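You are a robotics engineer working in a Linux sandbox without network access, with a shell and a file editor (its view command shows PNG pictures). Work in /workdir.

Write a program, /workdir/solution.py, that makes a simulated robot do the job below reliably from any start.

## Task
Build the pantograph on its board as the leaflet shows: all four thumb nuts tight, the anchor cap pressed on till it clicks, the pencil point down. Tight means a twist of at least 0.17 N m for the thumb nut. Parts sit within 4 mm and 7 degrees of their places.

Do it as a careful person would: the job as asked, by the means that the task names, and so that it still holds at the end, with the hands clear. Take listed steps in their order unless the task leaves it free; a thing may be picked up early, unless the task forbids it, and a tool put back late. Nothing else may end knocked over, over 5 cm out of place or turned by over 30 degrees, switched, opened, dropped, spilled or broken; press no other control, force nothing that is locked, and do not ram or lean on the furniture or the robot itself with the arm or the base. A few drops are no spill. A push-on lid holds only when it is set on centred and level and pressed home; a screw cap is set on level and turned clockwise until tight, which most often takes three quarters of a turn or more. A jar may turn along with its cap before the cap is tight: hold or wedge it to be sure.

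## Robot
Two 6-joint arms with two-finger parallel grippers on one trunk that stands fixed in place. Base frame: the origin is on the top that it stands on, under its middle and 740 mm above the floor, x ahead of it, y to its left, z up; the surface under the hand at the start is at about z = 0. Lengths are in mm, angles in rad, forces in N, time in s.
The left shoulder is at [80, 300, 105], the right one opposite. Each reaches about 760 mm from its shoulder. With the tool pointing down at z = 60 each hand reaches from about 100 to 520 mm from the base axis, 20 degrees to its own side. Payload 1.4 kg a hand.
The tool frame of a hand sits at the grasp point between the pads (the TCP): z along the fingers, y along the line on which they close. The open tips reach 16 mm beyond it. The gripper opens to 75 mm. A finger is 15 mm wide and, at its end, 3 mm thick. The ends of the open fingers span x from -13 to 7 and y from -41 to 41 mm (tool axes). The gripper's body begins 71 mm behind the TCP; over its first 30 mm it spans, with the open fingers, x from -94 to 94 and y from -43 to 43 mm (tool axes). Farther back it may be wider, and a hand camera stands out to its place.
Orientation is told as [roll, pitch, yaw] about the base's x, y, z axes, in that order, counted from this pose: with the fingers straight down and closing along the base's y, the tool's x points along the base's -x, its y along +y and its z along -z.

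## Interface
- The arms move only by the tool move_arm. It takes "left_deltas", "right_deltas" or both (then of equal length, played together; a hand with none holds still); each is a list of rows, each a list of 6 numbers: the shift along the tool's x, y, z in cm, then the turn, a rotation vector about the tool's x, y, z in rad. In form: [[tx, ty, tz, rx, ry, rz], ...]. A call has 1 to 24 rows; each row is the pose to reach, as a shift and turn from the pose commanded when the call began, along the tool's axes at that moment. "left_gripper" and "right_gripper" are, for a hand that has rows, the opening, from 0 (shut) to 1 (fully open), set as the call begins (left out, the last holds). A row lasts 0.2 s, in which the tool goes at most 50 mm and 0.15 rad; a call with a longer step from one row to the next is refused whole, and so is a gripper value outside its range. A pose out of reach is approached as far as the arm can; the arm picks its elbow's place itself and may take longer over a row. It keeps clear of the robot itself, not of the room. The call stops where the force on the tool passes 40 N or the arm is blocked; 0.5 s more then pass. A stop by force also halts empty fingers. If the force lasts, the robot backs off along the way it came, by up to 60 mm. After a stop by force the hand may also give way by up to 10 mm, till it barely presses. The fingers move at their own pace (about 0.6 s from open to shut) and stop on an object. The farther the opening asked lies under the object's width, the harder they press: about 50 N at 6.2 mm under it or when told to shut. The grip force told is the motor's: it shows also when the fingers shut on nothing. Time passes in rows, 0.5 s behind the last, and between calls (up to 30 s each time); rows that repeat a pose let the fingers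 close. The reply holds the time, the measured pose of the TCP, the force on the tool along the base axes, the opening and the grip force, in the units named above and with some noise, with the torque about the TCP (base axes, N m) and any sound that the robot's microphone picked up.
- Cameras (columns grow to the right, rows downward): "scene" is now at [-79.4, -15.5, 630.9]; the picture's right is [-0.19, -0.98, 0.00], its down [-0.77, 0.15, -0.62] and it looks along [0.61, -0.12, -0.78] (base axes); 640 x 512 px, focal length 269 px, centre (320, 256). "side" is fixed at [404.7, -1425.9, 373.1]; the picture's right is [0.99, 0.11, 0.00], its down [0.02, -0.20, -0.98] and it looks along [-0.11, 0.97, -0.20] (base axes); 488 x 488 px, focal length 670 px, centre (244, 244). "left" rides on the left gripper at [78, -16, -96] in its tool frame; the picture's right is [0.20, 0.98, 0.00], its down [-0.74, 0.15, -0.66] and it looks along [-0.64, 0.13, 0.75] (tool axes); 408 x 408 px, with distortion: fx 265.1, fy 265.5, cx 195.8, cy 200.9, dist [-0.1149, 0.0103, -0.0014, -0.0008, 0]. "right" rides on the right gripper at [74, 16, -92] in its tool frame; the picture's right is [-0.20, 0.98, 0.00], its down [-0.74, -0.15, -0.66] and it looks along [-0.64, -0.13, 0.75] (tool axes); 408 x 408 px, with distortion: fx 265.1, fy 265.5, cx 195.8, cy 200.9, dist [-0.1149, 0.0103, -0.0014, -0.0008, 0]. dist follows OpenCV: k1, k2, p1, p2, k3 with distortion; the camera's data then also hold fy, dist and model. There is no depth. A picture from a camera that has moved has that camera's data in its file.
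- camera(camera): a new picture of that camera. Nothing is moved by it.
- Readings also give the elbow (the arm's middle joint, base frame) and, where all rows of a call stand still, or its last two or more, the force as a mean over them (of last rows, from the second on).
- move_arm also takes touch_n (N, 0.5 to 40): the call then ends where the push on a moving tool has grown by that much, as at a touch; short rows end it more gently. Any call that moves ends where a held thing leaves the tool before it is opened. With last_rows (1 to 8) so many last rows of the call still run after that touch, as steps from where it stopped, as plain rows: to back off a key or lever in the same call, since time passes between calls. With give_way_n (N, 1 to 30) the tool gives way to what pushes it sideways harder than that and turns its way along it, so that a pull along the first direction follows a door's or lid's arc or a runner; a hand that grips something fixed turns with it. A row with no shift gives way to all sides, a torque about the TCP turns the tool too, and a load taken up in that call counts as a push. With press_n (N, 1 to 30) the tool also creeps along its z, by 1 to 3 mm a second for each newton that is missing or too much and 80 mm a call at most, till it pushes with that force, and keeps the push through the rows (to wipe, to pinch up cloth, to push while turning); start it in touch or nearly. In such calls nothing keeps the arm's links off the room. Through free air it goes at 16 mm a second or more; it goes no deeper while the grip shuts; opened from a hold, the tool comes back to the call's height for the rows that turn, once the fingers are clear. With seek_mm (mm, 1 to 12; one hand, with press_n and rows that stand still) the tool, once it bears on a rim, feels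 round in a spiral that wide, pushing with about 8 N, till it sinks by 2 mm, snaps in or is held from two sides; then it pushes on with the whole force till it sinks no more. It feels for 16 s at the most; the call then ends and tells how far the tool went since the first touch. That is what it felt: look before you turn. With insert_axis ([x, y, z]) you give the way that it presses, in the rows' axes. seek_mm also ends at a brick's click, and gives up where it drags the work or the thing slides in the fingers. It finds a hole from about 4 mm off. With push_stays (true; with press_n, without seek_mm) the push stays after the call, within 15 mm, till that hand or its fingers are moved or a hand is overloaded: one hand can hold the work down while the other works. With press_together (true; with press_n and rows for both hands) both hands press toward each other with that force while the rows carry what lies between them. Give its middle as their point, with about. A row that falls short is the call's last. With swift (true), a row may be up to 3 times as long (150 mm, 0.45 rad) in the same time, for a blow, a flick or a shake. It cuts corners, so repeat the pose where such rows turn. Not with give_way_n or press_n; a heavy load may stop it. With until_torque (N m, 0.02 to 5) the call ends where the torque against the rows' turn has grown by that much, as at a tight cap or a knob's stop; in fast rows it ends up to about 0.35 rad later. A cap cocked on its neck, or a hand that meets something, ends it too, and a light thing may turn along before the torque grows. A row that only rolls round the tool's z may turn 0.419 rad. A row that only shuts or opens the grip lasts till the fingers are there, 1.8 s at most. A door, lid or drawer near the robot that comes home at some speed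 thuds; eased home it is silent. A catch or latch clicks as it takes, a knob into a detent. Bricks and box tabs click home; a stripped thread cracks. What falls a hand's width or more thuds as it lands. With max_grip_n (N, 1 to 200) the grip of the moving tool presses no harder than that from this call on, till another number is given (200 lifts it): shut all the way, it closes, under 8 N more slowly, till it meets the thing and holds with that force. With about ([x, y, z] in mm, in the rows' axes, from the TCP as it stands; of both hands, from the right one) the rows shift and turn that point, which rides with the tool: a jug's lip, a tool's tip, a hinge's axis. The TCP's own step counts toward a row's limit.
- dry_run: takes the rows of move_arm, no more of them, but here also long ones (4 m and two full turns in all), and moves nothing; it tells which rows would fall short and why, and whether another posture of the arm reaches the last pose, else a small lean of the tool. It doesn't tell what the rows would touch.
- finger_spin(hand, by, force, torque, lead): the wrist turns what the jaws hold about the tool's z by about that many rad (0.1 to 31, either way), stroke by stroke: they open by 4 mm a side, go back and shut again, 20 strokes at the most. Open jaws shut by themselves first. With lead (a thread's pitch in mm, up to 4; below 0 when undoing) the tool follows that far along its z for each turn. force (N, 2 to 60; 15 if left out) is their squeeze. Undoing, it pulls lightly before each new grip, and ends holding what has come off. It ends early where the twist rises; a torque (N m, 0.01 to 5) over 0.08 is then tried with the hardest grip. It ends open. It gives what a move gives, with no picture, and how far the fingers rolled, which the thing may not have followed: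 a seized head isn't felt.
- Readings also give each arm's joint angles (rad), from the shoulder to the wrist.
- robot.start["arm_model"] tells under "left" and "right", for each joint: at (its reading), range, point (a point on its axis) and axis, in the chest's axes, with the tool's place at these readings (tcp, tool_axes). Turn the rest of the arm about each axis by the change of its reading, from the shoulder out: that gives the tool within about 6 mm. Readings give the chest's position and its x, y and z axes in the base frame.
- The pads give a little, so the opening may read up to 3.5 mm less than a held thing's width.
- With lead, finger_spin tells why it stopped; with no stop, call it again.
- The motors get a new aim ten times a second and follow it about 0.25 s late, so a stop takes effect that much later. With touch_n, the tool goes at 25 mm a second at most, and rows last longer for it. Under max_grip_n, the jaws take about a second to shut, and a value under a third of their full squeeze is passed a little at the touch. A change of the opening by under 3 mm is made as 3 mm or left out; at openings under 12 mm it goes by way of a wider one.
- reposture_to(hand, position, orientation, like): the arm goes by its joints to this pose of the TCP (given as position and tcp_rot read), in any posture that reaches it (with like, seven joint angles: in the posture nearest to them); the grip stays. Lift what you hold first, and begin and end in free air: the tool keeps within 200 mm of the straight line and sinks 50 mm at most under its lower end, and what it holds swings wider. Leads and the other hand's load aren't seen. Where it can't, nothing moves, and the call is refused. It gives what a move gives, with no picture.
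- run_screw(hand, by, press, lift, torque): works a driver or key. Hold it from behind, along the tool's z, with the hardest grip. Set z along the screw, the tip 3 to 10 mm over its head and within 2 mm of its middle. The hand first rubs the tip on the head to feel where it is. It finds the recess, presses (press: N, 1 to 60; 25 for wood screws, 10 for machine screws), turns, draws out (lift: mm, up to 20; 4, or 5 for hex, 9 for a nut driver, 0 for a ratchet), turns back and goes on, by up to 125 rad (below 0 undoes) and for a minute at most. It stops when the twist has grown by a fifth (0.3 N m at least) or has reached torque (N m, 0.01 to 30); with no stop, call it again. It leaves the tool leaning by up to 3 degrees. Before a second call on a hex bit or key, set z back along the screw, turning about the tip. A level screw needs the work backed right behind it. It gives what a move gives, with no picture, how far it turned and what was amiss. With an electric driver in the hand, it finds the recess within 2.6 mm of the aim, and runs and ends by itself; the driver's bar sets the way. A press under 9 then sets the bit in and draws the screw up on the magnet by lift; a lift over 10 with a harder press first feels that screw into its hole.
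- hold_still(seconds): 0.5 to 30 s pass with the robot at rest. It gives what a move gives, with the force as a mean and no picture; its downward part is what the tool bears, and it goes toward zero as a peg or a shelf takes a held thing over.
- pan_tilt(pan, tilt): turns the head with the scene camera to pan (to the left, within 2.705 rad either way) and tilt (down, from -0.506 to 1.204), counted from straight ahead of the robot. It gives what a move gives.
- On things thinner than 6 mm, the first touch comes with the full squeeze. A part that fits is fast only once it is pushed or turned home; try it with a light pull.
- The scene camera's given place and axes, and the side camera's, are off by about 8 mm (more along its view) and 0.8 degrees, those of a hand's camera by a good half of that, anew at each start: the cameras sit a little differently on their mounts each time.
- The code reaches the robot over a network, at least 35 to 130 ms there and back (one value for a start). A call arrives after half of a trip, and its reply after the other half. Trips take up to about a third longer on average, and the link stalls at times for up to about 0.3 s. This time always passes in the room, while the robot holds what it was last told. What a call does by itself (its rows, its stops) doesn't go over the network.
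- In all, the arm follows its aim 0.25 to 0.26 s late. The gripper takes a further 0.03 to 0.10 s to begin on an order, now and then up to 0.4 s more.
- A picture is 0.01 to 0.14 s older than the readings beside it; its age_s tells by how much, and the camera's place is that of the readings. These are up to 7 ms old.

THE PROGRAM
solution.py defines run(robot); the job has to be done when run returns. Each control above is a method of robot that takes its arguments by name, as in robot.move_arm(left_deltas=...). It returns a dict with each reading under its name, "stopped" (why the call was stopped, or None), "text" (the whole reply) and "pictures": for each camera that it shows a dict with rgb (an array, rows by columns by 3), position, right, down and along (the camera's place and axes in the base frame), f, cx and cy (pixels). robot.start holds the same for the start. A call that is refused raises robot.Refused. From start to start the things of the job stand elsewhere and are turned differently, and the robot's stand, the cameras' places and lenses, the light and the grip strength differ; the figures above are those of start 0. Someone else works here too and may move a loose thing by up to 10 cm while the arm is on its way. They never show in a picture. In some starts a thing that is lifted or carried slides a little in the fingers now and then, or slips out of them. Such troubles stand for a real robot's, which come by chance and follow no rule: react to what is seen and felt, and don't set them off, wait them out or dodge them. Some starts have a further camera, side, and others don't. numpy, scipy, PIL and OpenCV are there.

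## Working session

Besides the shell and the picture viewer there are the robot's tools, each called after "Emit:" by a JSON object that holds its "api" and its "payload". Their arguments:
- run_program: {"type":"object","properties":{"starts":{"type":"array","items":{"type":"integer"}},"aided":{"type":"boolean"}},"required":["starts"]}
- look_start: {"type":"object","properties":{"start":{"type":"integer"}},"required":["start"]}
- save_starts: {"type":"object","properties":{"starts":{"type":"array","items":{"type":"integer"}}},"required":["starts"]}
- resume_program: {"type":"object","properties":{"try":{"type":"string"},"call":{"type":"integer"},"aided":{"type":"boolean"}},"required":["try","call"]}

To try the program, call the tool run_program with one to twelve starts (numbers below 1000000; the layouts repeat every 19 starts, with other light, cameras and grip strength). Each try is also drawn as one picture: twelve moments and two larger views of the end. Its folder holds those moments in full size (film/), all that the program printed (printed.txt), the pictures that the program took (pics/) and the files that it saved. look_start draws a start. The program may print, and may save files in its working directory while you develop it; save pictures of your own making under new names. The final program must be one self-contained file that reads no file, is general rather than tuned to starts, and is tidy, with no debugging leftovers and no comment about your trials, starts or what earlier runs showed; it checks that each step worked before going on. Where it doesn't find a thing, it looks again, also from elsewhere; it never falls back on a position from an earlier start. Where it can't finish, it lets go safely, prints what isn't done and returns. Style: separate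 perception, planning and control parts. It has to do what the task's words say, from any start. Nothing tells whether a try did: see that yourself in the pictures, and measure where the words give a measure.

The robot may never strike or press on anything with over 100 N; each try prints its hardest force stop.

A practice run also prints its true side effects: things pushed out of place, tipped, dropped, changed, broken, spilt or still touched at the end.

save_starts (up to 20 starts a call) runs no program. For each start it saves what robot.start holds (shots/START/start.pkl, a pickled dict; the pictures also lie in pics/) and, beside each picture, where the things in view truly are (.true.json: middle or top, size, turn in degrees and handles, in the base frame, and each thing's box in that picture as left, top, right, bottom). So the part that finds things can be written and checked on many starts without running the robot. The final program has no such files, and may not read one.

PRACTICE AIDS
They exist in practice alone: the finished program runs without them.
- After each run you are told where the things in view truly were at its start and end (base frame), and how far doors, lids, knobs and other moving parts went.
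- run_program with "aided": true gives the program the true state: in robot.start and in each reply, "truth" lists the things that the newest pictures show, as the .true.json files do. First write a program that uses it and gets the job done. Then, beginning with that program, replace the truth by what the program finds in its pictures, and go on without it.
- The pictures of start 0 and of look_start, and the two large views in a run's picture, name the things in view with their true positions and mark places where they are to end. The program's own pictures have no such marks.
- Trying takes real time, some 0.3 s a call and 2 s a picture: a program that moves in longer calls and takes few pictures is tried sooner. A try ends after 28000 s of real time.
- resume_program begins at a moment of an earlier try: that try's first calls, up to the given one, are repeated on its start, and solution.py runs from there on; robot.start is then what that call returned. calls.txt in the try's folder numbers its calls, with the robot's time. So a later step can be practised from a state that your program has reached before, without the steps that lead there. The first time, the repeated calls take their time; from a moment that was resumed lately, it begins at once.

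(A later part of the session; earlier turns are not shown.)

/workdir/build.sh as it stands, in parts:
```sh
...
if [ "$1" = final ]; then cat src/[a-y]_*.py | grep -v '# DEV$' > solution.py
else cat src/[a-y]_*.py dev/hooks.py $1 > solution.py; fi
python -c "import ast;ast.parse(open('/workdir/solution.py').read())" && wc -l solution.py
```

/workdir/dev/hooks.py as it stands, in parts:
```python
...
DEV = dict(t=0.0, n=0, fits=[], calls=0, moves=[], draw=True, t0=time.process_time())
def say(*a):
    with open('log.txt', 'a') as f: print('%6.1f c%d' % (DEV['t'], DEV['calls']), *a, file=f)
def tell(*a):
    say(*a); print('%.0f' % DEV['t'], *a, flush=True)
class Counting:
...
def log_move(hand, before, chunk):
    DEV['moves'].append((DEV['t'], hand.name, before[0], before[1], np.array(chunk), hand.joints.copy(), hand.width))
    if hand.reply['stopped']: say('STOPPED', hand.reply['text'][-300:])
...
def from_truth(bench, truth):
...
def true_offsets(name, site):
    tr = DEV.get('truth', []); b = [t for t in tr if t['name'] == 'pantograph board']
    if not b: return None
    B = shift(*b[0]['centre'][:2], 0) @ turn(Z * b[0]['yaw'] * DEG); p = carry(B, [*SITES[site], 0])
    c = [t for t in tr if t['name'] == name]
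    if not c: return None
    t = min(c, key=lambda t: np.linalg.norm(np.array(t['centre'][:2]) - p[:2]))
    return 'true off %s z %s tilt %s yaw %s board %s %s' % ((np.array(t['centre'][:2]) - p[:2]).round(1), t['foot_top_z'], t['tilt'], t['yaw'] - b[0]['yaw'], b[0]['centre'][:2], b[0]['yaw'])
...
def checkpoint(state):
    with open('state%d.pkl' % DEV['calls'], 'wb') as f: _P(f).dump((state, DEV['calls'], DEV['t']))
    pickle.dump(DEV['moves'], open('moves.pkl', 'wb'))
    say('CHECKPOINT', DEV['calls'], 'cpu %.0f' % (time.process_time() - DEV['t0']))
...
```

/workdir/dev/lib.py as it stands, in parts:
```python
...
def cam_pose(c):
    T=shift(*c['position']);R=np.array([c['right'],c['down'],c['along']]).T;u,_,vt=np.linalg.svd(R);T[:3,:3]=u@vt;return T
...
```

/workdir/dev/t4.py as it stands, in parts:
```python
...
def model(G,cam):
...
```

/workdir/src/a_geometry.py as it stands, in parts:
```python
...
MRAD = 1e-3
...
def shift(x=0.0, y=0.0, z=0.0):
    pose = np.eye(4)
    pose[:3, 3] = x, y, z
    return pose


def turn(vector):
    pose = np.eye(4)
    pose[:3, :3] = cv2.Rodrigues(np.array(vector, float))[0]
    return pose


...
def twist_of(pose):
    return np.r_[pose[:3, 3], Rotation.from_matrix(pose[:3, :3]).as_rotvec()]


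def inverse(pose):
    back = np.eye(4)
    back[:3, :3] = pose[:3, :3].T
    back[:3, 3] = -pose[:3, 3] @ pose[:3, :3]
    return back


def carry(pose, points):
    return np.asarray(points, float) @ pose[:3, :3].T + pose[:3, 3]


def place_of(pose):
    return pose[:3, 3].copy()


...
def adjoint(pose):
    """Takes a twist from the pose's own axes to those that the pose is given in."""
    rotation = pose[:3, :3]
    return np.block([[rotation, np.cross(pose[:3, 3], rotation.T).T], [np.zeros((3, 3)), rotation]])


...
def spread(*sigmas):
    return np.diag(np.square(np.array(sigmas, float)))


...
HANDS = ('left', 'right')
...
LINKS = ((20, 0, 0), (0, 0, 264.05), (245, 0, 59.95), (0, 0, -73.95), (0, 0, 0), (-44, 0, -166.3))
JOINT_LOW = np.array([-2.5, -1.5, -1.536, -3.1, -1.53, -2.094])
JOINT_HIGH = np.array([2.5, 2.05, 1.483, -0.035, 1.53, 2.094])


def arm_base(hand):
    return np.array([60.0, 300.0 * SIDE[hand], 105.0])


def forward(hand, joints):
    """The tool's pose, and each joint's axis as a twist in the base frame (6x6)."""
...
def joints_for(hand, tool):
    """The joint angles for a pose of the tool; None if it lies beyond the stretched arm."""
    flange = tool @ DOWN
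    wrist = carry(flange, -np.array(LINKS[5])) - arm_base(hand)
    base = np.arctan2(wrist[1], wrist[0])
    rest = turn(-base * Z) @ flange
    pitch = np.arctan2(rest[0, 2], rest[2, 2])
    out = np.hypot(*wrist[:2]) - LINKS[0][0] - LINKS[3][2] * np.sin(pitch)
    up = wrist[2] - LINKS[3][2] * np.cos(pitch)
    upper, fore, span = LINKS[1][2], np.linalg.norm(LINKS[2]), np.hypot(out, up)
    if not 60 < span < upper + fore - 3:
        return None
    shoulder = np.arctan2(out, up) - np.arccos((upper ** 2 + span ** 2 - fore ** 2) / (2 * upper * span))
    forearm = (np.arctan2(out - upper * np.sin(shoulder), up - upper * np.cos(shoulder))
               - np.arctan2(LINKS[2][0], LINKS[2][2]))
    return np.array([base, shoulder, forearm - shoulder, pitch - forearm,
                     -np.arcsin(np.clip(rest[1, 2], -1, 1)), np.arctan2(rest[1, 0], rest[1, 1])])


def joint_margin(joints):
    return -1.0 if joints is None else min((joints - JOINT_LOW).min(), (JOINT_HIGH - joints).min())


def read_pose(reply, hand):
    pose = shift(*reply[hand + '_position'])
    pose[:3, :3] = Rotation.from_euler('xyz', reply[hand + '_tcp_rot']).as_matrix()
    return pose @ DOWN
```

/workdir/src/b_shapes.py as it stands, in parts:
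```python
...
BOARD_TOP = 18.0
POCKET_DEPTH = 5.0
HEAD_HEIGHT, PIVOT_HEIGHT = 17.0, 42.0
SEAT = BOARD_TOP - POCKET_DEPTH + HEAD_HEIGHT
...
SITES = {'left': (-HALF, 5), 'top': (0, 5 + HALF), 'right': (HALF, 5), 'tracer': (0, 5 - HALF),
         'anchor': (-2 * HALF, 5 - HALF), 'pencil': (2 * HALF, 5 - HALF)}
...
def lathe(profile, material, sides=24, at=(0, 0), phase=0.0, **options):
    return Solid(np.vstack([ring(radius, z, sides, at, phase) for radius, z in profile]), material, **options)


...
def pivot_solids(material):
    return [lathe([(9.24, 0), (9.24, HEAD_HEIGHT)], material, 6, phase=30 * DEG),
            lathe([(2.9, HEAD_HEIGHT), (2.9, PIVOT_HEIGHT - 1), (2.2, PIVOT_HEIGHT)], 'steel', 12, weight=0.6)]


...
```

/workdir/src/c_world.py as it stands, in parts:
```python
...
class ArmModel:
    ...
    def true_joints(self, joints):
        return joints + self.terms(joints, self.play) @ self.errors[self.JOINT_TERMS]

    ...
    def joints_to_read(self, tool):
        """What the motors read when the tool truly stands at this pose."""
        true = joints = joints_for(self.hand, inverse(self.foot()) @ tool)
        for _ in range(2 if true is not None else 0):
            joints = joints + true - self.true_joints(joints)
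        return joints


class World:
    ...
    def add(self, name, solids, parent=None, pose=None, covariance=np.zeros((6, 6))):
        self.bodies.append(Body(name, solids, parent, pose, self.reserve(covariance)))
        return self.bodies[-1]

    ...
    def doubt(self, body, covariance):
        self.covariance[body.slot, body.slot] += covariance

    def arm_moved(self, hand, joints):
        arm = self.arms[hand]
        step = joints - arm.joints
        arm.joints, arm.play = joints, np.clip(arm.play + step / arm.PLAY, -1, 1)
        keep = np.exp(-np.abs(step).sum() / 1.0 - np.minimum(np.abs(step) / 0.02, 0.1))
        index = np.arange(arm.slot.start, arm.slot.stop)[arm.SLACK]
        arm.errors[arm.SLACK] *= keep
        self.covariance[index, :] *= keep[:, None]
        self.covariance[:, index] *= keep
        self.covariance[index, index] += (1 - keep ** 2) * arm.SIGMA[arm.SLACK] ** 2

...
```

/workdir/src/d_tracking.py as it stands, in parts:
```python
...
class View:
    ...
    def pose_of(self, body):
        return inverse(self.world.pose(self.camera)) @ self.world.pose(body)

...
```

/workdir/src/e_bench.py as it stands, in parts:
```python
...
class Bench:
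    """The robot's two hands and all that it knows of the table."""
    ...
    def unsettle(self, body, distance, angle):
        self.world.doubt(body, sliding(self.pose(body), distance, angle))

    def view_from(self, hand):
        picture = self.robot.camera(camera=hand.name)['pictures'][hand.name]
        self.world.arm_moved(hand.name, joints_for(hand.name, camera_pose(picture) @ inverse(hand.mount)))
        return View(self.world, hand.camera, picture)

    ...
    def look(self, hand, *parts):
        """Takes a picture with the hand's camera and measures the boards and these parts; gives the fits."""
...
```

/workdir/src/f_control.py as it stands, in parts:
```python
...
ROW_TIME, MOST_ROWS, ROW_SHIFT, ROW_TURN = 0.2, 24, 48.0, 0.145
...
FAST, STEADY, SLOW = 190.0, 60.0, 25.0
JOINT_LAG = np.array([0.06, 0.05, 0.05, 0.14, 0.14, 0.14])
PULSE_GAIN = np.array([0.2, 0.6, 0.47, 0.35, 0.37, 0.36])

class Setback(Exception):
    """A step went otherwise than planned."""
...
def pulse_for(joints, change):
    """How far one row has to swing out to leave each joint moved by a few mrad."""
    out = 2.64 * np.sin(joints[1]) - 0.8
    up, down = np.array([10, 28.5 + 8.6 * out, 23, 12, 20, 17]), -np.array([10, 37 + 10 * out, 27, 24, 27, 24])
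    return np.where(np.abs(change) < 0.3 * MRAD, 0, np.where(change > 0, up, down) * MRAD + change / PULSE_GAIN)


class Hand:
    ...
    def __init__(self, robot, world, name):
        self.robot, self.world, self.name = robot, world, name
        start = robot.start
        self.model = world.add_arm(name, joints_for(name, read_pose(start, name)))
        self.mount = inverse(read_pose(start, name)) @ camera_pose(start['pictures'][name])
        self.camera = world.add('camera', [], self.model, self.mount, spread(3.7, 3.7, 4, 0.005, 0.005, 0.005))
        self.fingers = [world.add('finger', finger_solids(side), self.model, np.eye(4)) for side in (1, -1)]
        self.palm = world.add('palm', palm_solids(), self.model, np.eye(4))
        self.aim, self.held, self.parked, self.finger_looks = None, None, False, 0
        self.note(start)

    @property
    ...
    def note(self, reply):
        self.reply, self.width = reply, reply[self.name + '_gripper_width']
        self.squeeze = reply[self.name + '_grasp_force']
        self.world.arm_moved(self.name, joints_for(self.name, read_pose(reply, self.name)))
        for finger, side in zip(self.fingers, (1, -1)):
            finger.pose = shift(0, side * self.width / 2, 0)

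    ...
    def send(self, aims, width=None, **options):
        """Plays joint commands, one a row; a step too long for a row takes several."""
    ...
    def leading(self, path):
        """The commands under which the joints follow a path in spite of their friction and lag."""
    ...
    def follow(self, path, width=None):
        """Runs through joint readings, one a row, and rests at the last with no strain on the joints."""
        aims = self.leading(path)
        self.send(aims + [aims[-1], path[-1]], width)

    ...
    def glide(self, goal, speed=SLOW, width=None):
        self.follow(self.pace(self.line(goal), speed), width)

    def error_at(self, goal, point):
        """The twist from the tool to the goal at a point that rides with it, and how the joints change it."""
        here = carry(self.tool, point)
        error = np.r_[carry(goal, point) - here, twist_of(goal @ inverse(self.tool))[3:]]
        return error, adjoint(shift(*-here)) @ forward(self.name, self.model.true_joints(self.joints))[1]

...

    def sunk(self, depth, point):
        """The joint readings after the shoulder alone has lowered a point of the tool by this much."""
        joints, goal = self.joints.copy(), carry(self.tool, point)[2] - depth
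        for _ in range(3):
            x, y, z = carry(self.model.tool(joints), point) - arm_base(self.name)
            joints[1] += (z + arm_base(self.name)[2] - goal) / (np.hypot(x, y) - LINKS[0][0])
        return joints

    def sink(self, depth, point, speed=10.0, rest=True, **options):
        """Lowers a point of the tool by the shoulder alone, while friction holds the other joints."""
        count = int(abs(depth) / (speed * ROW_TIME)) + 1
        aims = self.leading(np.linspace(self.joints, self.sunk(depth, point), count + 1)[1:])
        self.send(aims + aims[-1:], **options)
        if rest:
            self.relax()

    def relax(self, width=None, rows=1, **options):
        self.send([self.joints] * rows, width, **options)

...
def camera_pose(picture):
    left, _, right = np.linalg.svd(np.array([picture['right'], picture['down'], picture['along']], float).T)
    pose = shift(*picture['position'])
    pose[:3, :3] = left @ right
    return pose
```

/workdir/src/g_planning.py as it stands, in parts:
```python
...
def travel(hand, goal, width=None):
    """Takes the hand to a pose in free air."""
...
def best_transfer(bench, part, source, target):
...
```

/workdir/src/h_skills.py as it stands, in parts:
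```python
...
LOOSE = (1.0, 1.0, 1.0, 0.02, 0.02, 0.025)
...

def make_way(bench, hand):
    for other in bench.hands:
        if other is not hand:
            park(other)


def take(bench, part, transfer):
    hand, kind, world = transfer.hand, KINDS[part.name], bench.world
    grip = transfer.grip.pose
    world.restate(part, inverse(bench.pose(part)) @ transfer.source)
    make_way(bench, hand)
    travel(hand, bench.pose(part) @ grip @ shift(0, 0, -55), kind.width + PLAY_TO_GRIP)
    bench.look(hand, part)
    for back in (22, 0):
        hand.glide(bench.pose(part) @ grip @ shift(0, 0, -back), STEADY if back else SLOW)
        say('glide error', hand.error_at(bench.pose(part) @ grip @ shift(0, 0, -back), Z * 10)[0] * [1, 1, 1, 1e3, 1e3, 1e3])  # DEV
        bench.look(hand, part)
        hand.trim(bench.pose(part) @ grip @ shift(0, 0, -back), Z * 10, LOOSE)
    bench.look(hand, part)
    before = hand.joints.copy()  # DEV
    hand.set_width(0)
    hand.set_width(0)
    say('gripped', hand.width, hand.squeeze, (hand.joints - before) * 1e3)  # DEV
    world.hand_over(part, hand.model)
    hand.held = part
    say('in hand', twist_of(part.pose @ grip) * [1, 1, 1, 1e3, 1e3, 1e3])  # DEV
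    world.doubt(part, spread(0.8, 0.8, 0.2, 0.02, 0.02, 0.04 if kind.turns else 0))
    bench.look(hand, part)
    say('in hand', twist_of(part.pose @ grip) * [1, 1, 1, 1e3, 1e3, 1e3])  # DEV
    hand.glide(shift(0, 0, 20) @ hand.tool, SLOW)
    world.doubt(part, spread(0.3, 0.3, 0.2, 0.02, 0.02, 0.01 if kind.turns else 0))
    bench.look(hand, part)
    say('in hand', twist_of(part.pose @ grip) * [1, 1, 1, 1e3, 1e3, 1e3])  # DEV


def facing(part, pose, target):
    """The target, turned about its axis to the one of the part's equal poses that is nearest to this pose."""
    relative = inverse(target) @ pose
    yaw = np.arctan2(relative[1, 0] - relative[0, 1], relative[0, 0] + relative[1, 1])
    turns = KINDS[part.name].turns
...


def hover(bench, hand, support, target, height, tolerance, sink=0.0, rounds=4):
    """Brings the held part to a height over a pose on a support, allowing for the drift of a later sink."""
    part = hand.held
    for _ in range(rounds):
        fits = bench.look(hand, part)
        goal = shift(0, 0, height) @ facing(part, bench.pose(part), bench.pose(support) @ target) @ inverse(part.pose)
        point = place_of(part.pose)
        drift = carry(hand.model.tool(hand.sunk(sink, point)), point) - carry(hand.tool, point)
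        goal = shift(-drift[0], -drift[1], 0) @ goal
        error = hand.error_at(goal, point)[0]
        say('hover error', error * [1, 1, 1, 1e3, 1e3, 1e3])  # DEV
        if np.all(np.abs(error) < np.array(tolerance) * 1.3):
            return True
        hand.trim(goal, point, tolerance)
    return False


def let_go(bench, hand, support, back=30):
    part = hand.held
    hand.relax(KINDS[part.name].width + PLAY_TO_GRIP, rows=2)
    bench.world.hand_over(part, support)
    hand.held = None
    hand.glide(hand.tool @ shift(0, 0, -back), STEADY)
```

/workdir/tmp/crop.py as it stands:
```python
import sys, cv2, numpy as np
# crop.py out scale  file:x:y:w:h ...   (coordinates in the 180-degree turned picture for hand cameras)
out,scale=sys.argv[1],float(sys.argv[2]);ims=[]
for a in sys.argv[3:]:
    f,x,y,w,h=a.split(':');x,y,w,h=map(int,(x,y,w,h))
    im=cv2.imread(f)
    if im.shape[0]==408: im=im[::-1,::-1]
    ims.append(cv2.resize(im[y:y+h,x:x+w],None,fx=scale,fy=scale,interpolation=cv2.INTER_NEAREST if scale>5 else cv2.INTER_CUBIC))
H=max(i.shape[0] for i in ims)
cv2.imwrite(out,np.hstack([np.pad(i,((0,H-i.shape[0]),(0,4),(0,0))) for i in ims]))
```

```bash
cd /workdir/dev && cat > m3.py <<'E'
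from lib import *
np.set_printoptions(formatter={'float':lambda x:'%5.1f'%x})
M,L=pickle.load(open('/workdir/runs/014_start0/log.pkl','rb'))
for row in L[:5]:
    ref=read_pose(row[0][1],'right');q0=joints_for('right',ref);a0=np.array(row[0][1]['right_joint angles'])
    for k,o in row:
        P=cam_pose(o)@inverse(M) if k=='pic' else read_pose(o,'right')
        print('%-5s'%k,twist_of(inverse(ref)@P)*[1,1,1,1e3,1e3,1e3],(joints_for('right',P)-q0)*1e3,'' if k=='pic' else ((np.array(o['right_joint angles'])-a0)*1e3)[[0,1,3,4,5,6]]*[1,1,1,1,-1,-1])
    print()
E
python m3.py
```

```text
move  [  0.0   0.0   0.0   0.0   0.0   0.0] [  0.0   0.0   0.0   0.0   0.0   0.0] [  0.0   0.0   0.0   0.0  -0.0  -0.0]
pic   [ -0.6   0.1  -0.3   0.1  -0.6  -1.2] [ -0.7   2.8  -6.1   3.1  -0.5   1.9] 
pic   [ -0.6   0.1  -0.3   0.1  -0.6  -1.2] [ -0.7   2.8  -6.1   3.1  -0.5   1.9] 
hold  [  0.0  -0.2   0.2   2.0   0.0   0.0] [  0.2   1.0  -1.0   1.6  -1.1  -0.1] [  0.0   0.0   2.0   0.0  -0.0  -0.0]
pic   [ -0.6  -0.0  -0.2   0.5  -0.3  -1.2] [ -0.9   2.8  -5.6   3.2  -0.5   2.1] 
hold  [  0.1  -0.3   0.3   2.0   0.0   0.0] [  0.3   0.4   0.5   0.8  -1.1  -0.3] [  0.0   0.0   2.0   0.0  -0.0  -0.0]
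pulse [  0.2   0.2   0.3   0.0   0.0   0.0] [  0.7   0.1   1.0  -1.1  -0.0  -0.7] [  0.0   0.0   2.0  -2.0  -0.0  -0.0]
pic   [ -0.4   0.5   0.0  -1.1  -0.5  -1.5] [ -0.1   2.2  -3.8   0.4   0.2   1.6] 
pulse [  0.4   0.7   0.0  -1.0   2.0   0.1] [  0.8   2.4  -3.8   1.6   2.2  -0.9] [  0.0   0.0   2.0  -2.0   3.0  -0.0]
pic   [ -0.3   0.6  -0.3  -3.3   1.5  -1.4] [ -0.9   2.0  -4.4   0.6   3.1   2.3] 
pulse [  0.3   0.4   0.1  -1.0   2.1  -2.9] [  0.4   2.1  -2.8   1.0   2.3   2.6] [  0.0   0.0   4.0  -2.0   3.0   1.0]
pic   [ -0.2   0.5  -0.2  -3.0   1.9  -3.6] [ -0.8   2.0  -3.9   0.4   3.3   4.4] 

move  [  0.0   0.0   0.0   0.0   0.0   0.0] [  0.0   0.0   0.0   0.0   0.0   0.0] [  0.0   0.0   0.0   0.0  -0.0  -0.0]
pic   [  0.5  -0.2  -0.1  -2.3   0.5  -0.8] [ -1.3  -2.2   2.5  -0.3   2.3   2.1] 
pic   [  0.5  -0.2  -0.1  -2.4   0.5  -0.8] [ -1.3  -2.2   2.5  -0.3   2.4   2.1] 
hold  [  0.0   0.0  -0.1   0.0   0.0   0.0] [  0.0  -0.0  -0.4   0.4   0.0   0.0] [  0.0   0.0   0.0   0.0  -0.0  -0.0]
pic   [  0.5  -0.2  -0.2  -2.4   0.2  -0.8] [ -1.3  -2.4   2.2  -0.1   2.4   2.1] 
hold  [ -0.1   0.1  -0.1   0.0   0.0   0.0] [  0.2   0.3  -0.8   0.5   0.0  -0.2] [  0.0   0.0   0.0   0.0  -0.0  -0.0]
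pulse [ -0.2  -0.6   0.1  -0.0  -0.0   2.0] [ -1.9   0.2   0.2  -0.3   0.0  -0.1] [ -1.0   0.0   0.0   0.0  -0.0   2.0]
pic   [  0.5  -0.7  -0.1  -2.2   0.5   0.5] [ -2.8  -2.3   2.6  -0.3   2.3   2.3] 
pulse [ -0.1  -0.1   0.1  -4.0  -0.0   2.0] [ -2.3  -0.5   1.1  -1.4   3.9   0.3] [ -1.0   0.0   0.0   0.0   3.0   2.0]
pic   [  0.5  -0.2  -0.0  -4.8   1.0   0.5] [ -2.7  -1.9   2.5  -0.6   4.8   2.2] 
pulse [ -0.1  -0.1   0.1  -4.0   1.0  -1.0] [ -2.1   0.5  -0.1  -0.2   4.1   3.0] [ -1.0   0.0   0.0   0.0   3.0   2.0]
pic   [  0.5  -0.3  -0.0  -4.7   0.9  -1.3] [ -2.7  -2.0   2.7  -0.6   4.7   4.0] 

move  [  0.0   0.0   0.0   0.0   0.0   0.0] [  0.0   0.0   0.0   0.0   0.0   0.0] [  0.0   0.0   0.0   0.0  -0.0  -0.0]
pic   [  0.8  -0.1  -0.5  -2.3   0.3  -0.6] [ -1.6  -2.6   1.5   1.7   2.2   2.2] 
pic   [  0.8  -0.1  -0.5  -2.3   0.3  -0.6] [ -1.6  -2.6   1.5   1.7   2.2   2.2] 
hold  [  0.1   0.0  -0.0   0.0   0.0   0.0] [  0.0  -0.6   0.8  -0.2  -0.0  -0.0] [  0.0   0.0   0.0   0.0  -0.0  -0.0]
pic   [  0.8  -0.1  -0.5  -2.3   0.6  -0.5] [ -1.6  -2.4   1.4   1.9   2.3   2.2] 
hold  [  0.1   0.0   0.1   0.0   0.0   0.0] [  0.0  -0.6   1.2  -0.6  -0.0  -0.0] [  0.0   0.0   0.0   0.0  -0.0  -0.0]
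pulse [  0.5   0.1  -0.0  -0.0   2.0   0.0] [  0.1  -0.1   0.5   1.6  -0.3  -0.1] [  0.0   0.0   0.0   2.0  -0.0  -0.0]
pic   [  1.3  -0.2  -0.5  -2.4   2.1  -0.6] [ -1.9  -2.7   2.1   3.0   2.1   2.5] 
pulse [  0.2   0.9  -0.1  -2.0   0.0  -1.0] [  1.6  -1.1   1.1   0.2   2.0  -0.6] [  2.0   0.0   0.0   0.0   3.0  -0.0]
pic   [  1.0   0.7  -0.2  -4.7   0.6  -1.9] [ -0.2  -3.4   4.1   0.5   4.6   2.1] 
pulse [  0.1   1.0  -0.1  -2.0   0.1  -5.0] [  2.3  -0.8   0.7   0.4   2.0   2.7] [  2.0   0.0   0.0   0.0   3.0   2.0]
pic   [  1.0   0.8  -0.2  -5.1   0.5  -5.3] [  0.2  -3.2   3.8   0.6   5.0   5.1] 

move  [  0.0   0.0   0.0   0.0   0.0   0.0] [  0.0   0.0   0.0   0.0   0.0   0.0] [  0.0   0.0   0.0   0.0  -0.0  -0.0]
pic   [  0.3  -0.1  -0.1  -2.6   0.4  -1.1] [ -1.2  -0.6   0.8   0.5   2.6   2.3] 
pic   [  0.3  -0.1  -0.1  -2.6   0.4  -1.1] [ -1.2  -0.6   0.8   0.5   2.6   2.3] 
hold  [ -0.0   0.1   0.1   0.0   0.0   0.0] [  0.2   0.1   0.2  -0.3  -0.0  -0.2] [  0.0   0.0   0.0   0.0  -0.0  -0.0]
pic   [  0.3  -0.1  -0.1  -2.6   0.5  -1.1] [ -1.2  -0.6   0.8   0.5   2.6   2.3] 
hold  [ -0.0   0.1   0.1   0.0   0.0   0.0] [  0.2   0.1   0.2  -0.3  -0.0  -0.2] [  0.0   0.0   0.0   0.0  -0.0  -0.0]
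pulse [ -0.0   0.1  -0.1   0.0   0.0   0.0] [  0.2   0.2  -0.8   0.6  -0.0  -0.2] [  0.0   0.0   0.0   0.0  -2.0  -0.0]
pic   [  0.3  -0.1  -0.2  -2.0   0.3  -1.5] [ -1.0  -0.7   0.4   0.8   2.0   2.5] 
pulse [ -0.3   0.1  -0.1  -2.0  -2.0  -0.0] [ -0.6  -0.8   0.5  -1.5   2.2   0.6] [ -2.0   0.0   0.0   0.0   2.0   2.0]
pic   [ -0.0  -0.1  -0.3  -3.6  -0.9  -0.9] [ -1.6  -0.4  -0.5   0.4   3.7   2.5] 
pulse [ -0.2   0.1  -0.1  -2.0   0.0  -2.0] [ -0.2   1.1  -2.3   1.3   2.0   2.2] [  0.0   0.0   0.0   0.0   2.0   2.0]
pic   [  0.1   0.0  -0.3  -3.9  -0.7  -3.1] [ -1.2  -0.8  -0.1   0.7   4.0   4.3] 

move  [  0.0   0.0   0.0   0.0   0.0   0.0] [  0.0   0.0   0.0   0.0   0.0   0.0] [  0.0   0.0   0.0   0.0  -0.0  -0.0]
pic   [ -0.3   0.0  -0.1  -2.1  -0.3  -2.1] [ -0.8  -0.1  -0.2  -1.0   1.6   2.9] 
pic   [ -0.3   0.0  -0.1  -2.1  -0.4  -2.1] [ -0.7  -0.1  -0.2  -1.1   1.6   2.9] 
hold  [ -0.1   0.1  -0.1   0.0   0.0   0.0] [  0.1   0.8  -1.6   0.9   0.0  -0.1] [  0.0   0.0   0.0   0.0  -0.0  -0.0]
pic   [ -0.3   0.0  -0.1  -2.3  -0.6  -2.3] [ -0.7  -0.3   0.0  -1.4   1.6   3.0] 
hold  [ -0.1   0.1  -0.1   0.0   0.0   0.0] [  0.1   0.8  -1.6   0.9   0.0  -0.1] [  0.0   0.0   0.0   0.0  -0.0  -0.0]
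pulse [ -0.6  -0.4  -0.1  -2.0  -0.0   0.0] [ -2.1   0.7  -1.5  -0.2   1.7   2.1] [ -2.0   0.0   0.0   0.0   2.0  -0.0]
pic   [ -0.8  -0.3  -0.3  -3.4  -0.7  -0.4] [ -2.4   0.2  -1.6  -0.9   2.5   2.8] 
pulse [ -1.0  -0.6  -0.1  -3.0  -0.0   3.0] [ -3.8   0.8  -1.7  -0.6   2.6   0.8] [ -4.0   0.0   0.0   0.0   4.0  -0.0]
pic   [ -1.1  -0.5  -0.3  -5.7  -0.1   1.4] [ -4.3   0.2  -1.6  -1.6   4.8   2.9] 
pulse [ -1.1  -0.7  -0.3  -4.0  -0.0   0.0] [ -4.2   0.9  -2.7  -0.2   3.4   4.1] [ -5.0   0.0   0.0   0.0   4.0   4.0]
pic   [ -1.4  -0.8  -0.4  -6.0  -0.2  -1.6] [ -5.1   0.8  -2.9  -1.0   5.1   6.7] 
```

```bash
cd /workdir/dev && cat > m2.py <<'E'
from lib import *
np.set_printoptions(precision=4)
for h in HANDS:
    for run in ['011_start%d'%k for k in(1,2,4,5,9,17)]:
        st,L=pickle.load(open(f'/workdir/runs/{run}/log.pkl','rb'))
        M=inverse(read_pose(st,h))@cam_pose(st['pictures'][h]);D=[];R=[]
        for a,b in zip(L,L[1:]):
            if a[0]=='move' and b[0]=='pic' and a[1]==h==b[1]:
                D.append(twist_of(inverse(M)@inverse(read_pose(a[3],h))@cam_pose(b[2])));R.append((a[3],b[2]))
        M2=M@pose_of(np.mean(D,0));d=[]
        for a,b in R:
            q=joints_for(h,cam_pose(b)@inverse(M2));A=np.array(a[h+'_joint angles'])[[0,1,3,4,5,6]]
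            A=(A-[0,0,np.pi/2,np.pi/2,np.pi/2,0])*([-1,1,1,1,1,1] if h=='left' else [1,1,1,1,-1,-1]);d.append(q-A)
        print(run,h,twist_of(M2),'start off',(np.mean(D,0)*[1,1,1,1e3,1e3,1e3]).round(1),'q-ang',(np.mean(d,0)*1e3).round(1),(np.std(d,0)*1e3).round(1))
E
python m2.py; cat ../start0/pics/000_left.json
```

```text
011_start1 left [ 78.4337 -16.036  -96.5757  -0.599   -0.4884   1.3035] start off [-0.2  0.1  0.1 -1.7 -1.  -0.1] q-ang [ 0.8 -0.1  0.2  0.1 -0.6 -0.9] [0.9 2.1 2.4 1.3 0.8 0.8]
011_start2 left [ 78.0753 -16.0992 -96.5237  -0.5992  -0.4887   1.3043] start off [-0.2 -0.3 -0.4 -0.2  0.2  0.3] q-ang [ 1.8  1.1 -1.3 -0.4 -1.3 -1.7] [1.6 2.2 2.4 1.7 1.1 1.5]
011_start4 left [ 78.2631 -16.4944 -96.5938  -0.5991  -0.4879   1.3035] start off [ 0.6 -0.  -0.  -0.5 -0.6 -1.2] q-ang [-1.   0.3 -0.6  0.7 -0.1  1. ] [0.9 1.5 2.  1.1 0.9 1. ]
011_start5 left [ 78.1276 -16.2681 -96.5167  -0.5993  -0.4881   1.3036] start off [ 0.6 -0.2 -0.1 -2.6  0.   0.1] q-ang [-1.2  2.1 -2.9  2.  -0.3  1.5] [1.2 1.6 2.5 1.1 1.2 1.4]
011_start9 left [ 78.612  -16.1004 -96.5633  -0.6006  -0.4883   1.305 ] start off [-0.1  0.6  0.3  0.8 -1.8 -0.1] q-ang [ 0.4 -1.9  2.4 -1.1  0.9 -0.3] [1.6 1.1 1.4 1.4 1.  1.8]
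011_start17 left [ 77.9962 -16.0021 -96.5316  -0.5989  -0.4885   1.3034] start off [-0.3 -0.5 -0.3  0.3  1.1 -0.3] q-ang [ 1.4  0.8 -1.  -0.2 -0.8 -1.5] [1.2 2.1 3.  1.9 0.8 1.2]
011_start1 right [ 77.8949  16.2497 -96.6346  -0.5144  -0.632    1.6898] start off [-0.6 -0.1  0.2  0.2  1.1  0.6] q-ang [ 0.9  2.5 -3.6  2.2 -0.3 -0.9] [1.6 1.5 2.5 1.7 1.  1.9]
011_start2 right [ 77.8481  16.0476 -96.6755  -0.5141  -0.6332   1.6901] start off [-0.2 -0.5 -0.5  1.3 -0.5  0.7] q-ang [-0.7  3.4 -5.   2.  -1.1  0.7] [1.9 1.1 2.5 2.2 0.6 2.3]
011_start4 right [ 78.4757  16.1577 -96.7681  -0.5147  -0.632    1.6896] start off [ 0.7  0.5  0.2 -0.3  0.7  0.5] q-ang [ 0.  -2.7  4.2 -0.7  0.3  0. ] [1.  1.4 2.6 1.5 0.7 1. ]
011_start5 right [ 78.2833  15.9947 -96.8076  -0.5145  -0.6321   1.6898] start off [ 0.8  0.4  0.2 -0.3 -0.4  1.2] q-ang [-1.3 -1.8  3.4 -0.3  0.6  1.3] [0.9 3.  4.9 2.2 1.  1. ]
011_start9 right [ 78.2417  16.5349 -96.6606  -0.5156  -0.6336   1.6907] start off [-0.5  0.5  0.3  0.2 -1.6  0.2] q-ang [ 1.6  0.2 -0.2 -1.3  0.1 -1.6] [0.6 2.3 4.  2.1 1.3 0.7]
011_start17 right [ 77.9763  15.9519 -96.678   -0.5141  -0.6327   1.6898] start off [-0.1 -0.6 -0.2  0.4 -0.3  0.4] q-ang [-0.3  2.7 -3.8  1.3 -0.8  0.6] [1.5 1.2 2.4 1.8 0.8 1.8]
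{"position": [321.1, 277.9, 210.5], "right": [-0.2084, 0.9779, -0.014], "down": [0.7441, 0.1678, 0.6467], "along": [0.6348, 0.1244, -0.7626], "f": 265.1, "cx": 195.8, "cy": 200.9, "fy": 265.5, "dist": [-0.1149, 0.0103, -0.0014, -0.0008, 0], "model": "radial", "age_s": 0.044}
```

```bash
cd /workdir && ls runs/013_start0/pics | head -5; ls runs/013_start0/o*.jpg | tr '\n' ' ' | sed 's/runs.013_start0.//g'; python tmp/crop.py tmp/s.png 2 runs/013_start0/o0127.jpg:330:350:170:200 runs/013_start0/o0132.jpg:330:350:170:200 runs/013_start0/o0140.jpg:330:380:170:200 runs/013_start0/o0154.jpg:330:380:170:200 runs/013_start0/o0118.jpg:330:380:170:200
```

```text
000_left.json
000_left.png
000_right.json
000_right.png
000_scene.json
o0001.jpg o0002.jpg o0007.jpg o0009.jpg o0018.jpg o0020.jpg o0023.jpg o0025.jpg o0027.jpg o0029.jpg o0037.jpg o0041.jpg o0046.jpg o0049.jpg o0051.jpg o0054.jpg o0055.jpg o0058.jpg o0060.jpg o0065.jpg o0067.jpg o0075.jpg o0079.jpg o0084.jpg o0087.jpg o0089.jpg o0092.jpg o0094.jpg o0097.jpg o0099.jpg o0101.jpg o0103.jpg o0111.jpg o0118.jpg o0123.jpg o0125.jpg o0127.jpg o0130.jpg o0132.jpg o0135.jpg o0137.jpg o0140.jpg o0142.jpg o0150.jpg o0154.jpg o0159.jpg 
```

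View /workdir/tmp/s.png

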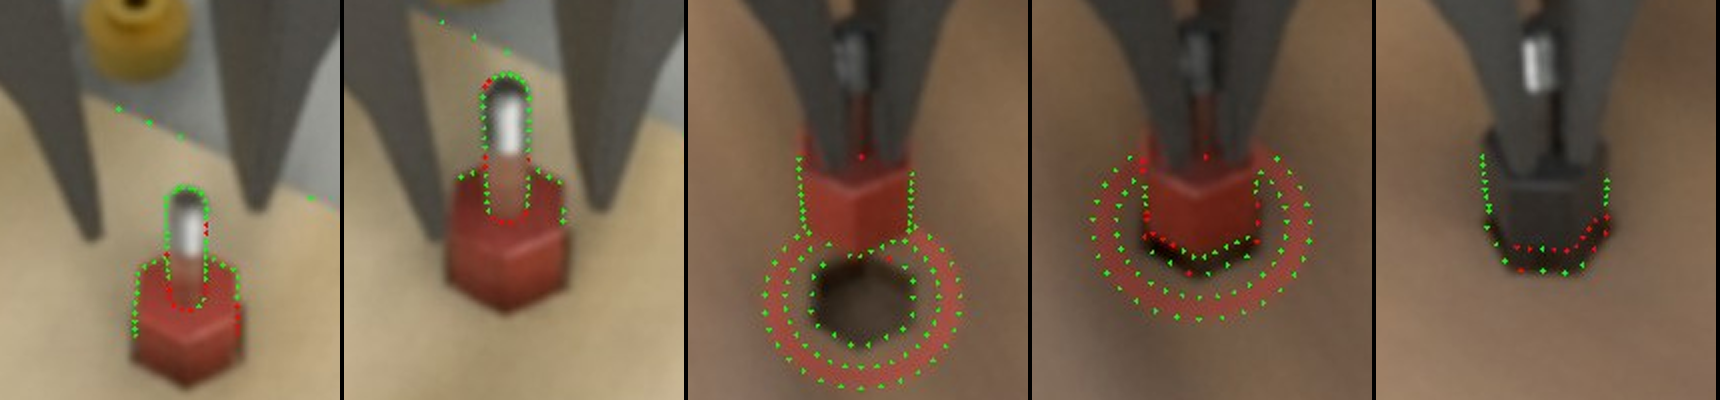

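```bash
cd /workdir
python - <<'E'
def sub(p,*pairs):
    p='/workdir/'+p;s=open(p).read()
    for a,b in pairs:
        assert s.count(a)==1,(p,a,s.count(a));s=s.replace(a,b)
    open(p,'w').write(s)
open('/workdir/dev/ed.py','w').write('''def sub(p,*pairs):
    p='/workdir/'+p;s=open(p).read()
    for a,b in pairs:
        assert s.count(a)==1,(p,a,s.count(a));s=s.replace(a,b)
    open(p,'w').write(s)
def cut(p,start,end,new):
    p='/workdir/'+p;s=open(p).read();assert s.count(start)==1,(start,s.count(start));a=s.index(start);b=s.index(end,a+1) if end else len(s)
    open(p,'w').write(s[:a]+new+s[b:])
''')
sub('src/a_geometry.py',
('''"""The joint angles for a pose of the tool; None if it lies beyond the stretched arm."""''','''"""The joint angles for a pose of the tool; beyond reach, those of the arm stretched toward it."""'''),
('''    if not 60 < span < upper + fore - 3:
        return None
    shoulder = np.arctan2(out, up) - np.arccos((upper ** 2 + span ** 2 - fore ** 2) / (2 * upper * span))
''','''    shoulder = np.arctan2(out, up) - np.arccos(np.clip((upper ** 2 + span ** 2 - fore ** 2) / (2 * upper * span), -1, 1))
'''),
('''    return -1.0 if joints is None else min((joints - JOINT_LOW).min(), (JOINT_HIGH - joints).min())''',
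 '''    """How far the joints are from their stops, and the elbow from being nearly straight."""
    return min((joints - JOINT_LOW).min(), (JOINT_HIGH - joints).min(), (joints[2] - STRAIGHT_ELBOW) / 2)'''),
('''JOINT_HIGH = np.array([2.5, 2.05, 1.483, -0.035, 1.53, 2.094])
''','''JOINT_HIGH = np.array([2.5, 2.05, 1.483, -0.035, 1.53, 2.059])
STRAIGHT_ELBOW = -0.9
'''),('-1.53, -2.094])','-1.53, -2.059])'))
sub('src/c_world.py',("for _ in range(2 if true is not None else 0):","for _ in range(2):"),
("keep = np.exp(-np.abs(step).sum() / 1.0 - np.minimum(np.abs(step) / 0.02, 0.1))","keep = np.exp(-np.abs(step).sum() - np.minimum(0.04 + np.abs(step) / 0.01, 0.25))"))
sub('src/e_bench.py',('''        self.world.arm_moved(hand.name, joints_for(hand.name, camera_pose(picture) @ inverse(hand.mount)))
''',''))
sub('src/b_shapes.py',("POCKET_DEPTH = 5.0","POCKET_DEPTH = 7.0"),
("""            lathe([(2.9, HEAD_HEIGHT), (2.9, PIVOT_HEIGHT - 1), (2.2, PIVOT_HEIGHT)], 'steel', 12, weight=0.6)]""",
"""            lathe([(2.9, HEAD_HEIGHT), (2.9, PIVOT_HEIGHT - 12)], 'steel', 12, weight=0),
            lathe([(2.9, PIVOT_HEIGHT - 12), (2.9, PIVOT_HEIGHT - 1), (2.2, PIVOT_HEIGHT)], 'steel', 12, weight=0.6)]"""))
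sub('src/f_control.py',
('''        self.mount = inverse(read_pose(start, name)) @ camera_pose(start['pictures'][name])
        self.camera = world.add('camera', [], self.model, self.mount, spread''','''        mount = inverse(read_pose(start, name)) @ camera_pose(start['pictures'][name])
        self.camera = world.add('camera', [], self.model, mount, spread'''),
("        self.note(start)\n","        self.stiction = np.zeros((2, 6))\n        self.note(start)\n"))
import sys;sys.path.insert(0,'/workdir/dev');from ed import cut
cut('src/f_control.py','    def error_at(self','    def sunk(self','''    def error_at(self, goal, point, joints=None):
        """The twist from the tool to the goal at a point that rides with it, and how the joints change it."""
        joints = self.joints if joints is None else joints
        tool = self.model.tool(joints)
        here = carry(tool, point)
        error = np.r_[carry(goal, point) - here, twist_of(goal @ inverse(tool))[3:]]
        return error, adjoint(shift(*-here)) @ forward(self.name, self.model.true_joints(joints))[1]

    def jog(self, change):
        """Moves the joints a little; small changes are made by a pulse whose size is learnt as it goes."""
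        here = self.joints
        if np.abs(change).max() > 16 * MRAD:
            return self.follow([here + change / 2, here + change])
        way, pulse = (change < 0).astype(int), pulse_for(here, change)
        self.send([here, here + pulse + np.sign(pulse) * self.stiction[way, range(6)], here])
        short = np.sign(pulse) * (change - (self.joints - here)) / PULSE_GAIN
        self.stiction[way, range(6)] = (self.stiction[way, range(6)] + 0.5 * short.clip(-0.008, 0.008)).clip(-0.01, 0.025)

    def correct(self, error, rates, tolerance):
        """One jog toward less error, with the wrist alone where that is enough; False if none is needed."""
        if np.all(np.abs(error) < tolerance):
            return False
        for chosen in ([3], [4], [5], [3, 4], [3, 4, 5], [1, 3, 4, 5], [0, 3, 4, 5], [0, 1, 3, 4, 5], [0, 1, 2, 3, 4, 5]):
            change = np.zeros(6)
            change[chosen] = np.linalg.lstsq(rates[:, chosen] / tolerance[:, None], error / tolerance, rcond=None)[0]
            if np.all(np.abs(error - rates @ change) < 0.7 * tolerance):
                break
        self.jog(change)
        return True

    def trim(self, goal, point, tolerance, tries=6):
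        for _ in range(tries):
            if not self.correct(*self.error_at(goal, point), tolerance):
                return

''')
cut('src/f_control.py','    def sink(self','    def relax(self','''    def sink(self, depth, point, push=0.0, speed=12.0):
        """Lowers a point of the tool by the shoulder alone, while friction holds the other joints. If it is held up
        at the end of its way, it bears down with about push newtons."""
        count = int(abs(depth) / (speed * ROW_TIME)) + 1
        lever = np.linalg.norm((carry(self.tool, point) - arm_base(self.name))[:2]) / 1000
        goal = self.sunk(depth, point) + np.eye(6)[1] * push * lever / STIFFNESS[1]
        aims = self.leading(np.linspace(self.joints, goal, count + 1)[1:])
        self.send(aims + aims[-1:])

''')
sub('src/f_control.py',("PULSE_GAIN =","STIFFNESS = np.array([110.0, 110.0, 90.0, 10.0, 10.0, 10.0])\nPULSE_GAIN ="))
sub('dev/hooks.py',("np.array(chunk), hand.joints.copy(), hand.width))","np.array(chunk), hand.joints.copy(), np.r_[hand.reply[hand.name + '_contact_force'], hand.reply[hand.name + '_torque']]))"))
cut('src/h_skills.py','LOOSE =','\n\ndef make_way','''LOOSE = np.array([1.0, 1.0, 1.2, 0.02, 0.02, 0.03])
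ROUGH = np.array([2.5, 2.5, 3.0, 0.04, 0.04, 0.06])
''')
sub('src/h_skills.py',("hand.trim(bench.pose(part) @ grip @ shift(0, 0, -back), Z * 10, LOOSE)","hand.trim(bench.pose(part) @ grip @ shift(0, 0, -back), Z * 10, ROUGH if back else LOOSE)"))
cut('src/h_skills.py','def hover(','def let_go','''def offset_from(bench, part, support, target):
    """The twist from a pose on the support to the part."""
    pose = bench.pose(part)
    return twist_of(inverse(facing(part, pose, bench.pose(support) @ target)) @ pose)


def tool_for(bench, part, support, target, height):
    """The tool's pose with which the held part is at a height over a pose on the support."""
    return shift(0, 0, height) @ facing(part, bench.pose(part), bench.pose(support) @ target) @ inverse(part.pose)


def line_up(bench, hand, support, target, entry, tolerance, watch=()):
    """Jogs the held part till a sink of a few millimetres will take it to the height entry over the target."""
    part = hand.held
    for attempt in range(12):
        bench.look(hand, *watch)
        for _ in range(3):
            goal, point = tool_for(bench, part, support, target, entry), place_of(part.pose)
            gap = offset_from(bench, part, support, target)[2] - entry
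            error, rates = hand.error_at(goal, point, hand.sunk(gap, point))
            error[2] = 4.0 - gap
            say('line up', error * [1, 1, 1, 1e3, 1e3, 1e3])  # DEV
            fresh = _ == 0
            if not hand.correct(error, rates, tolerance * (1 + 0.05 * attempt)):
                if fresh:
                    return gap
                break
            if np.all(np.abs(error) < 3 * tolerance):
                break
    raise Setback(f'the {part.name} could not be lined up')


''')
E
cat > exp/e3.py <<'E'
S6 = np.array([1, 1, 1, 1e3, 1e3, 1e3])
def bring(bench, part, seat, entry, tol):
    tr = best_transfer(bench, part, bench.pose(part), bench.pose(bench.board) @ shift(0, 0, 0) @ seat)
    tell('plan', part.name, '%.1f' % tr.cost, tr.hand and (tr.hand.name, tr.grip.lean, tr.grip.at))
    hand = tr.hand; seat = inverse(bench.pose(bench.board)) @ tr.target
    take(bench, part, tr)
    if 'pencil' in part.name: hand.glide(shift(0, 0, 25) @ hand.tool, SLOW)
    travel(hand, shift(0, 0, entry + 20) @ bench.pose(bench.board) @ seat @ inverse(part.pose)); bench.world.doubt(part, spread(.3, .3, .3, .005, .005, .005)); bench.look(hand, part)
    hand.glide(tool_for(bench, part, bench.board, seat, entry + 4))
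    gap = line_up(bench, hand, bench.board, seat, entry, np.array(tol), [part] * ('bar' in part.name))
    return hand, seat, gap
def report(bench, part, seat, site, what): tell(what, offset_from(bench, part, bench.board, seat) * S6, true_offsets(part.name, site))
def finish(bench, hand, part, seat, site):
    let_go(bench, hand, bench.board)
    bench.unsettle(bench.board, 1, .005); bench.world.doubt(part, spread(.7, .7, .5, .01, .01, .02))
    bench.look(hand, part); report(bench, part, seat, site, 'released'); checkpoint(bench)
def bar_seat(a, b, z, mid=0.5):
    a, b = np.array(SITES[a]), np.array(SITES[b]); d = b - a
    return shift(*(a + d * mid), z) @ turn(Z * np.arctan2(d[1], d[0]))
def run(robot):
    robot = Counting(robot); bench = Bench(robot); from_truth(bench, robot.start['truth']); get = lambda n: [p for p in bench.parts if p.name == n and p.parent is not bench.board]
    try:
        for h in bench.hands: bench.look(h)
        for site in ('left', 'top', 'right', 'tracer'):
            part = get('pivot' if site != 'tracer' else 'tracer pivot')[0]
            hand, seat, gap = bring(bench, part, shift(*SITES[site], BOARD_TOP - POCKET_DEPTH), POCKET_DEPTH, [.35, .35, 1.5, .02, .02, .015])
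            hand.sink(gap + POCKET_DEPTH, place_of(part.pose), 1.5)
            say('sunk', offset_from(bench, part, bench.board, seat) * S6, true_offsets(part.name, site))
            finish(bench, hand, part, seat, site)
        for name, seat, site in [('plain long bar', bar_seat('anchor', 'top', SEAT), 'left'), ('short bar', bar_seat('tracer', 'right', SEAT), 'right'),
                                 ('socket bar', bar_seat('top', 'pencil', SEAT + 8), 'right'), ('short bar', bar_seat('left', 'tracer', SEAT + 8), 'left')]:
            part = get(name)[0]; entry = 53 - seat[2, 3]
            hand, seat, gap = bring(bench, part, seat, entry, [.4, .4, 1.5, .012, .012, .005])
            hand.sink(gap + 4, place_of(part.pose))
            report(bench, part, seat, site, 'entered')
            bench.look(hand, part)
            hand.glide(tool_for(bench, part, bench.board, seat, 2), 12)
            report(bench, part, seat, site, 'lowered')
            bench.look(hand, part)
            hand.sink(offset_from(bench, part, bench.board, seat)[2], place_of(part.pose), 1.5)
            say('sunk', offset_from(bench, part, bench.board, seat) * S6, true_offsets(part.name, site))
            finish(bench, hand, part, seat, site)
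    finally:
        checkpoint(bench)
E
./build.sh exp/e3.py
```

```text
1386 solution.py
```

Emit:
{"api": "run_program", "payload": {"starts": [0], "aided": true}}

```text
start 0: the program crashed; ended at 24 s after 18 calls; force stops 0; side effects: none; picture: runs/015_start0/film.png
truly, at the start (base frame, mm): pantograph board middle [283.0, -66.0, 23.0], turned -91.0 degrees; pivot middle [316.0, -304.0, 34.0], turned -92.0 degrees; pivot middle [241.0, -516.0, 21.0], turned 125.0 degrees; pivot middle [430.0, -395.0, 21.0], turned 118.0 degrees; tracer pivot middle [310.0, -472.0, 34.0], turned -92.0 degrees; plain long bar middle [411.0, 268.0, 30.0], turned -93.0 degrees; socket bar middle [355.0, 271.0, 37.0], turned -93.0 degrees; short bar middle [299.0, 273.0, 30.0], turned -93.0 degrees; short bar middle [243.0, 276.0, 30.0], turned -93.0 degrees; thick pencil middle [383.0, -419.0, 44.0], turned -92.0 degrees; thumb nut middle [216.0, -283.0, 25.0], turned -111.0 degrees; thumb nut middle [436.0, -316.0, 7.0], turned 166.0 degrees; thumb nut middle [363.0, -542.0, 7.0], turned 155.0 degrees; thumb nut middle [391.0, -468.0, 25.0], turned -6.0 degrees; anchor cap middle [280.0, -427.0, 27.0], turned -166.0 degrees; bar board middle [327.0, 272.0, 13.0], turned -93.0 degrees
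truly, at the end (base frame, mm): pantograph board middle [283.0, -66.0, 23.0], turned -91.0 degrees; pivot middle [264.0, -14.0, 28.0], turned -112.0 degrees; pivot middle [241.0, -516.0, 21.0], turned 125.0 degrees; pivot middle [430.0, -395.0, 21.0], turned 118.0 degrees; tracer pivot middle [310.0, -472.0, 34.0], turned -92.0 degrees; plain long bar middle [411.0, 268.0, 30.0], turned -93.0 degrees; socket bar middle [355.0, 271.0, 37.0], turned -93.0 degrees; short bar middle [299.0, 273.0, 30.0], turned -93.0 degrees; short bar middle [243.0, 276.0, 30.0], turned -93.0 degrees; thick pencil middle [383.0, -419.0, 44.0], turned -92.0 degrees; thumb nut middle [216.0, -283.0, 25.0], turned -111.0 degrees; thumb nut middle [436.0, -316.0, 7.0], turned 166.0 degrees; thumb nut middle [363.0, -542.0, 7.0], turned 155.0 degrees; thumb nut middle [391.0, -468.0, 25.0], turned -6.0 degrees; anchor cap middle [280.0, -427.0, 27.0], turned -166.0 degrees; leaflet middle [560.0, -70.0, 133.0], turned -90.0 degrees
0 plan pivot 0.7 ('right', 0.0, (0, 0, 27.0))
Traceback (most recent call last):
  File "solution.py", line 1368, in run
    hand, seat, gap = bring(bench, part, shift(*SITES[site], BOARD_TOP - POCKET_DEPTH), POCKET_DEPTH, [.35, .35, 1.5, .02, .02, .015])
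                      ~~~~~^^^^^^^^^^^^^^^^^^^^^^^^^^^^^^^^^^^^^^^^^^^^^^^^^^^^^^^^^^^^^^^^^^^^^^^^^^^^^^^^^^^^^^^^^^^^^^^^^^^^^^^^^^^
  File "solution.py", line 1350, in bring
    travel(hand, shift(0, 0, entry + 20) @ bench.pose(bench.board) @ seat @ inverse(part.pose)); bench.world.doubt(part, spread(.3, .3, .3, .005, .005, .005)); bench.look(hand, part)
    ~~~~~~^^^^^^^^^^^^^^^^^^^^^^^^^^^^^^^^^^^^^^^^^^^^^^^^^^^^^^^^^^^^^^^^^^^^^^^^^^^^^^^^^^^^^
  File "solution.py", line 1085, in travel
    hand.follow(np.vstack(legs), width)
    ~~~~~~~~~~~^^^^^^^^^^^^^^^^^^^^^^^^
  File "solution.py", line 899, in follow
    self.send(aims + [aims[-1], path[-1]], width)
    ~~~~~~~~~^^^^^^^^^^^^^^^^^^^^^^^^^^^^^^^^^^^^
  File "solution.py", line 883, in send
    raise Setback(f'the {self.name} arm was stopped ({self.reply["stopped"] or "out of reach"})')
<run_path>.Setback: the right arm was stopped (stopped in row 20 (right hand): the held thing left the tool; the commanded pose is now the measured one)
```

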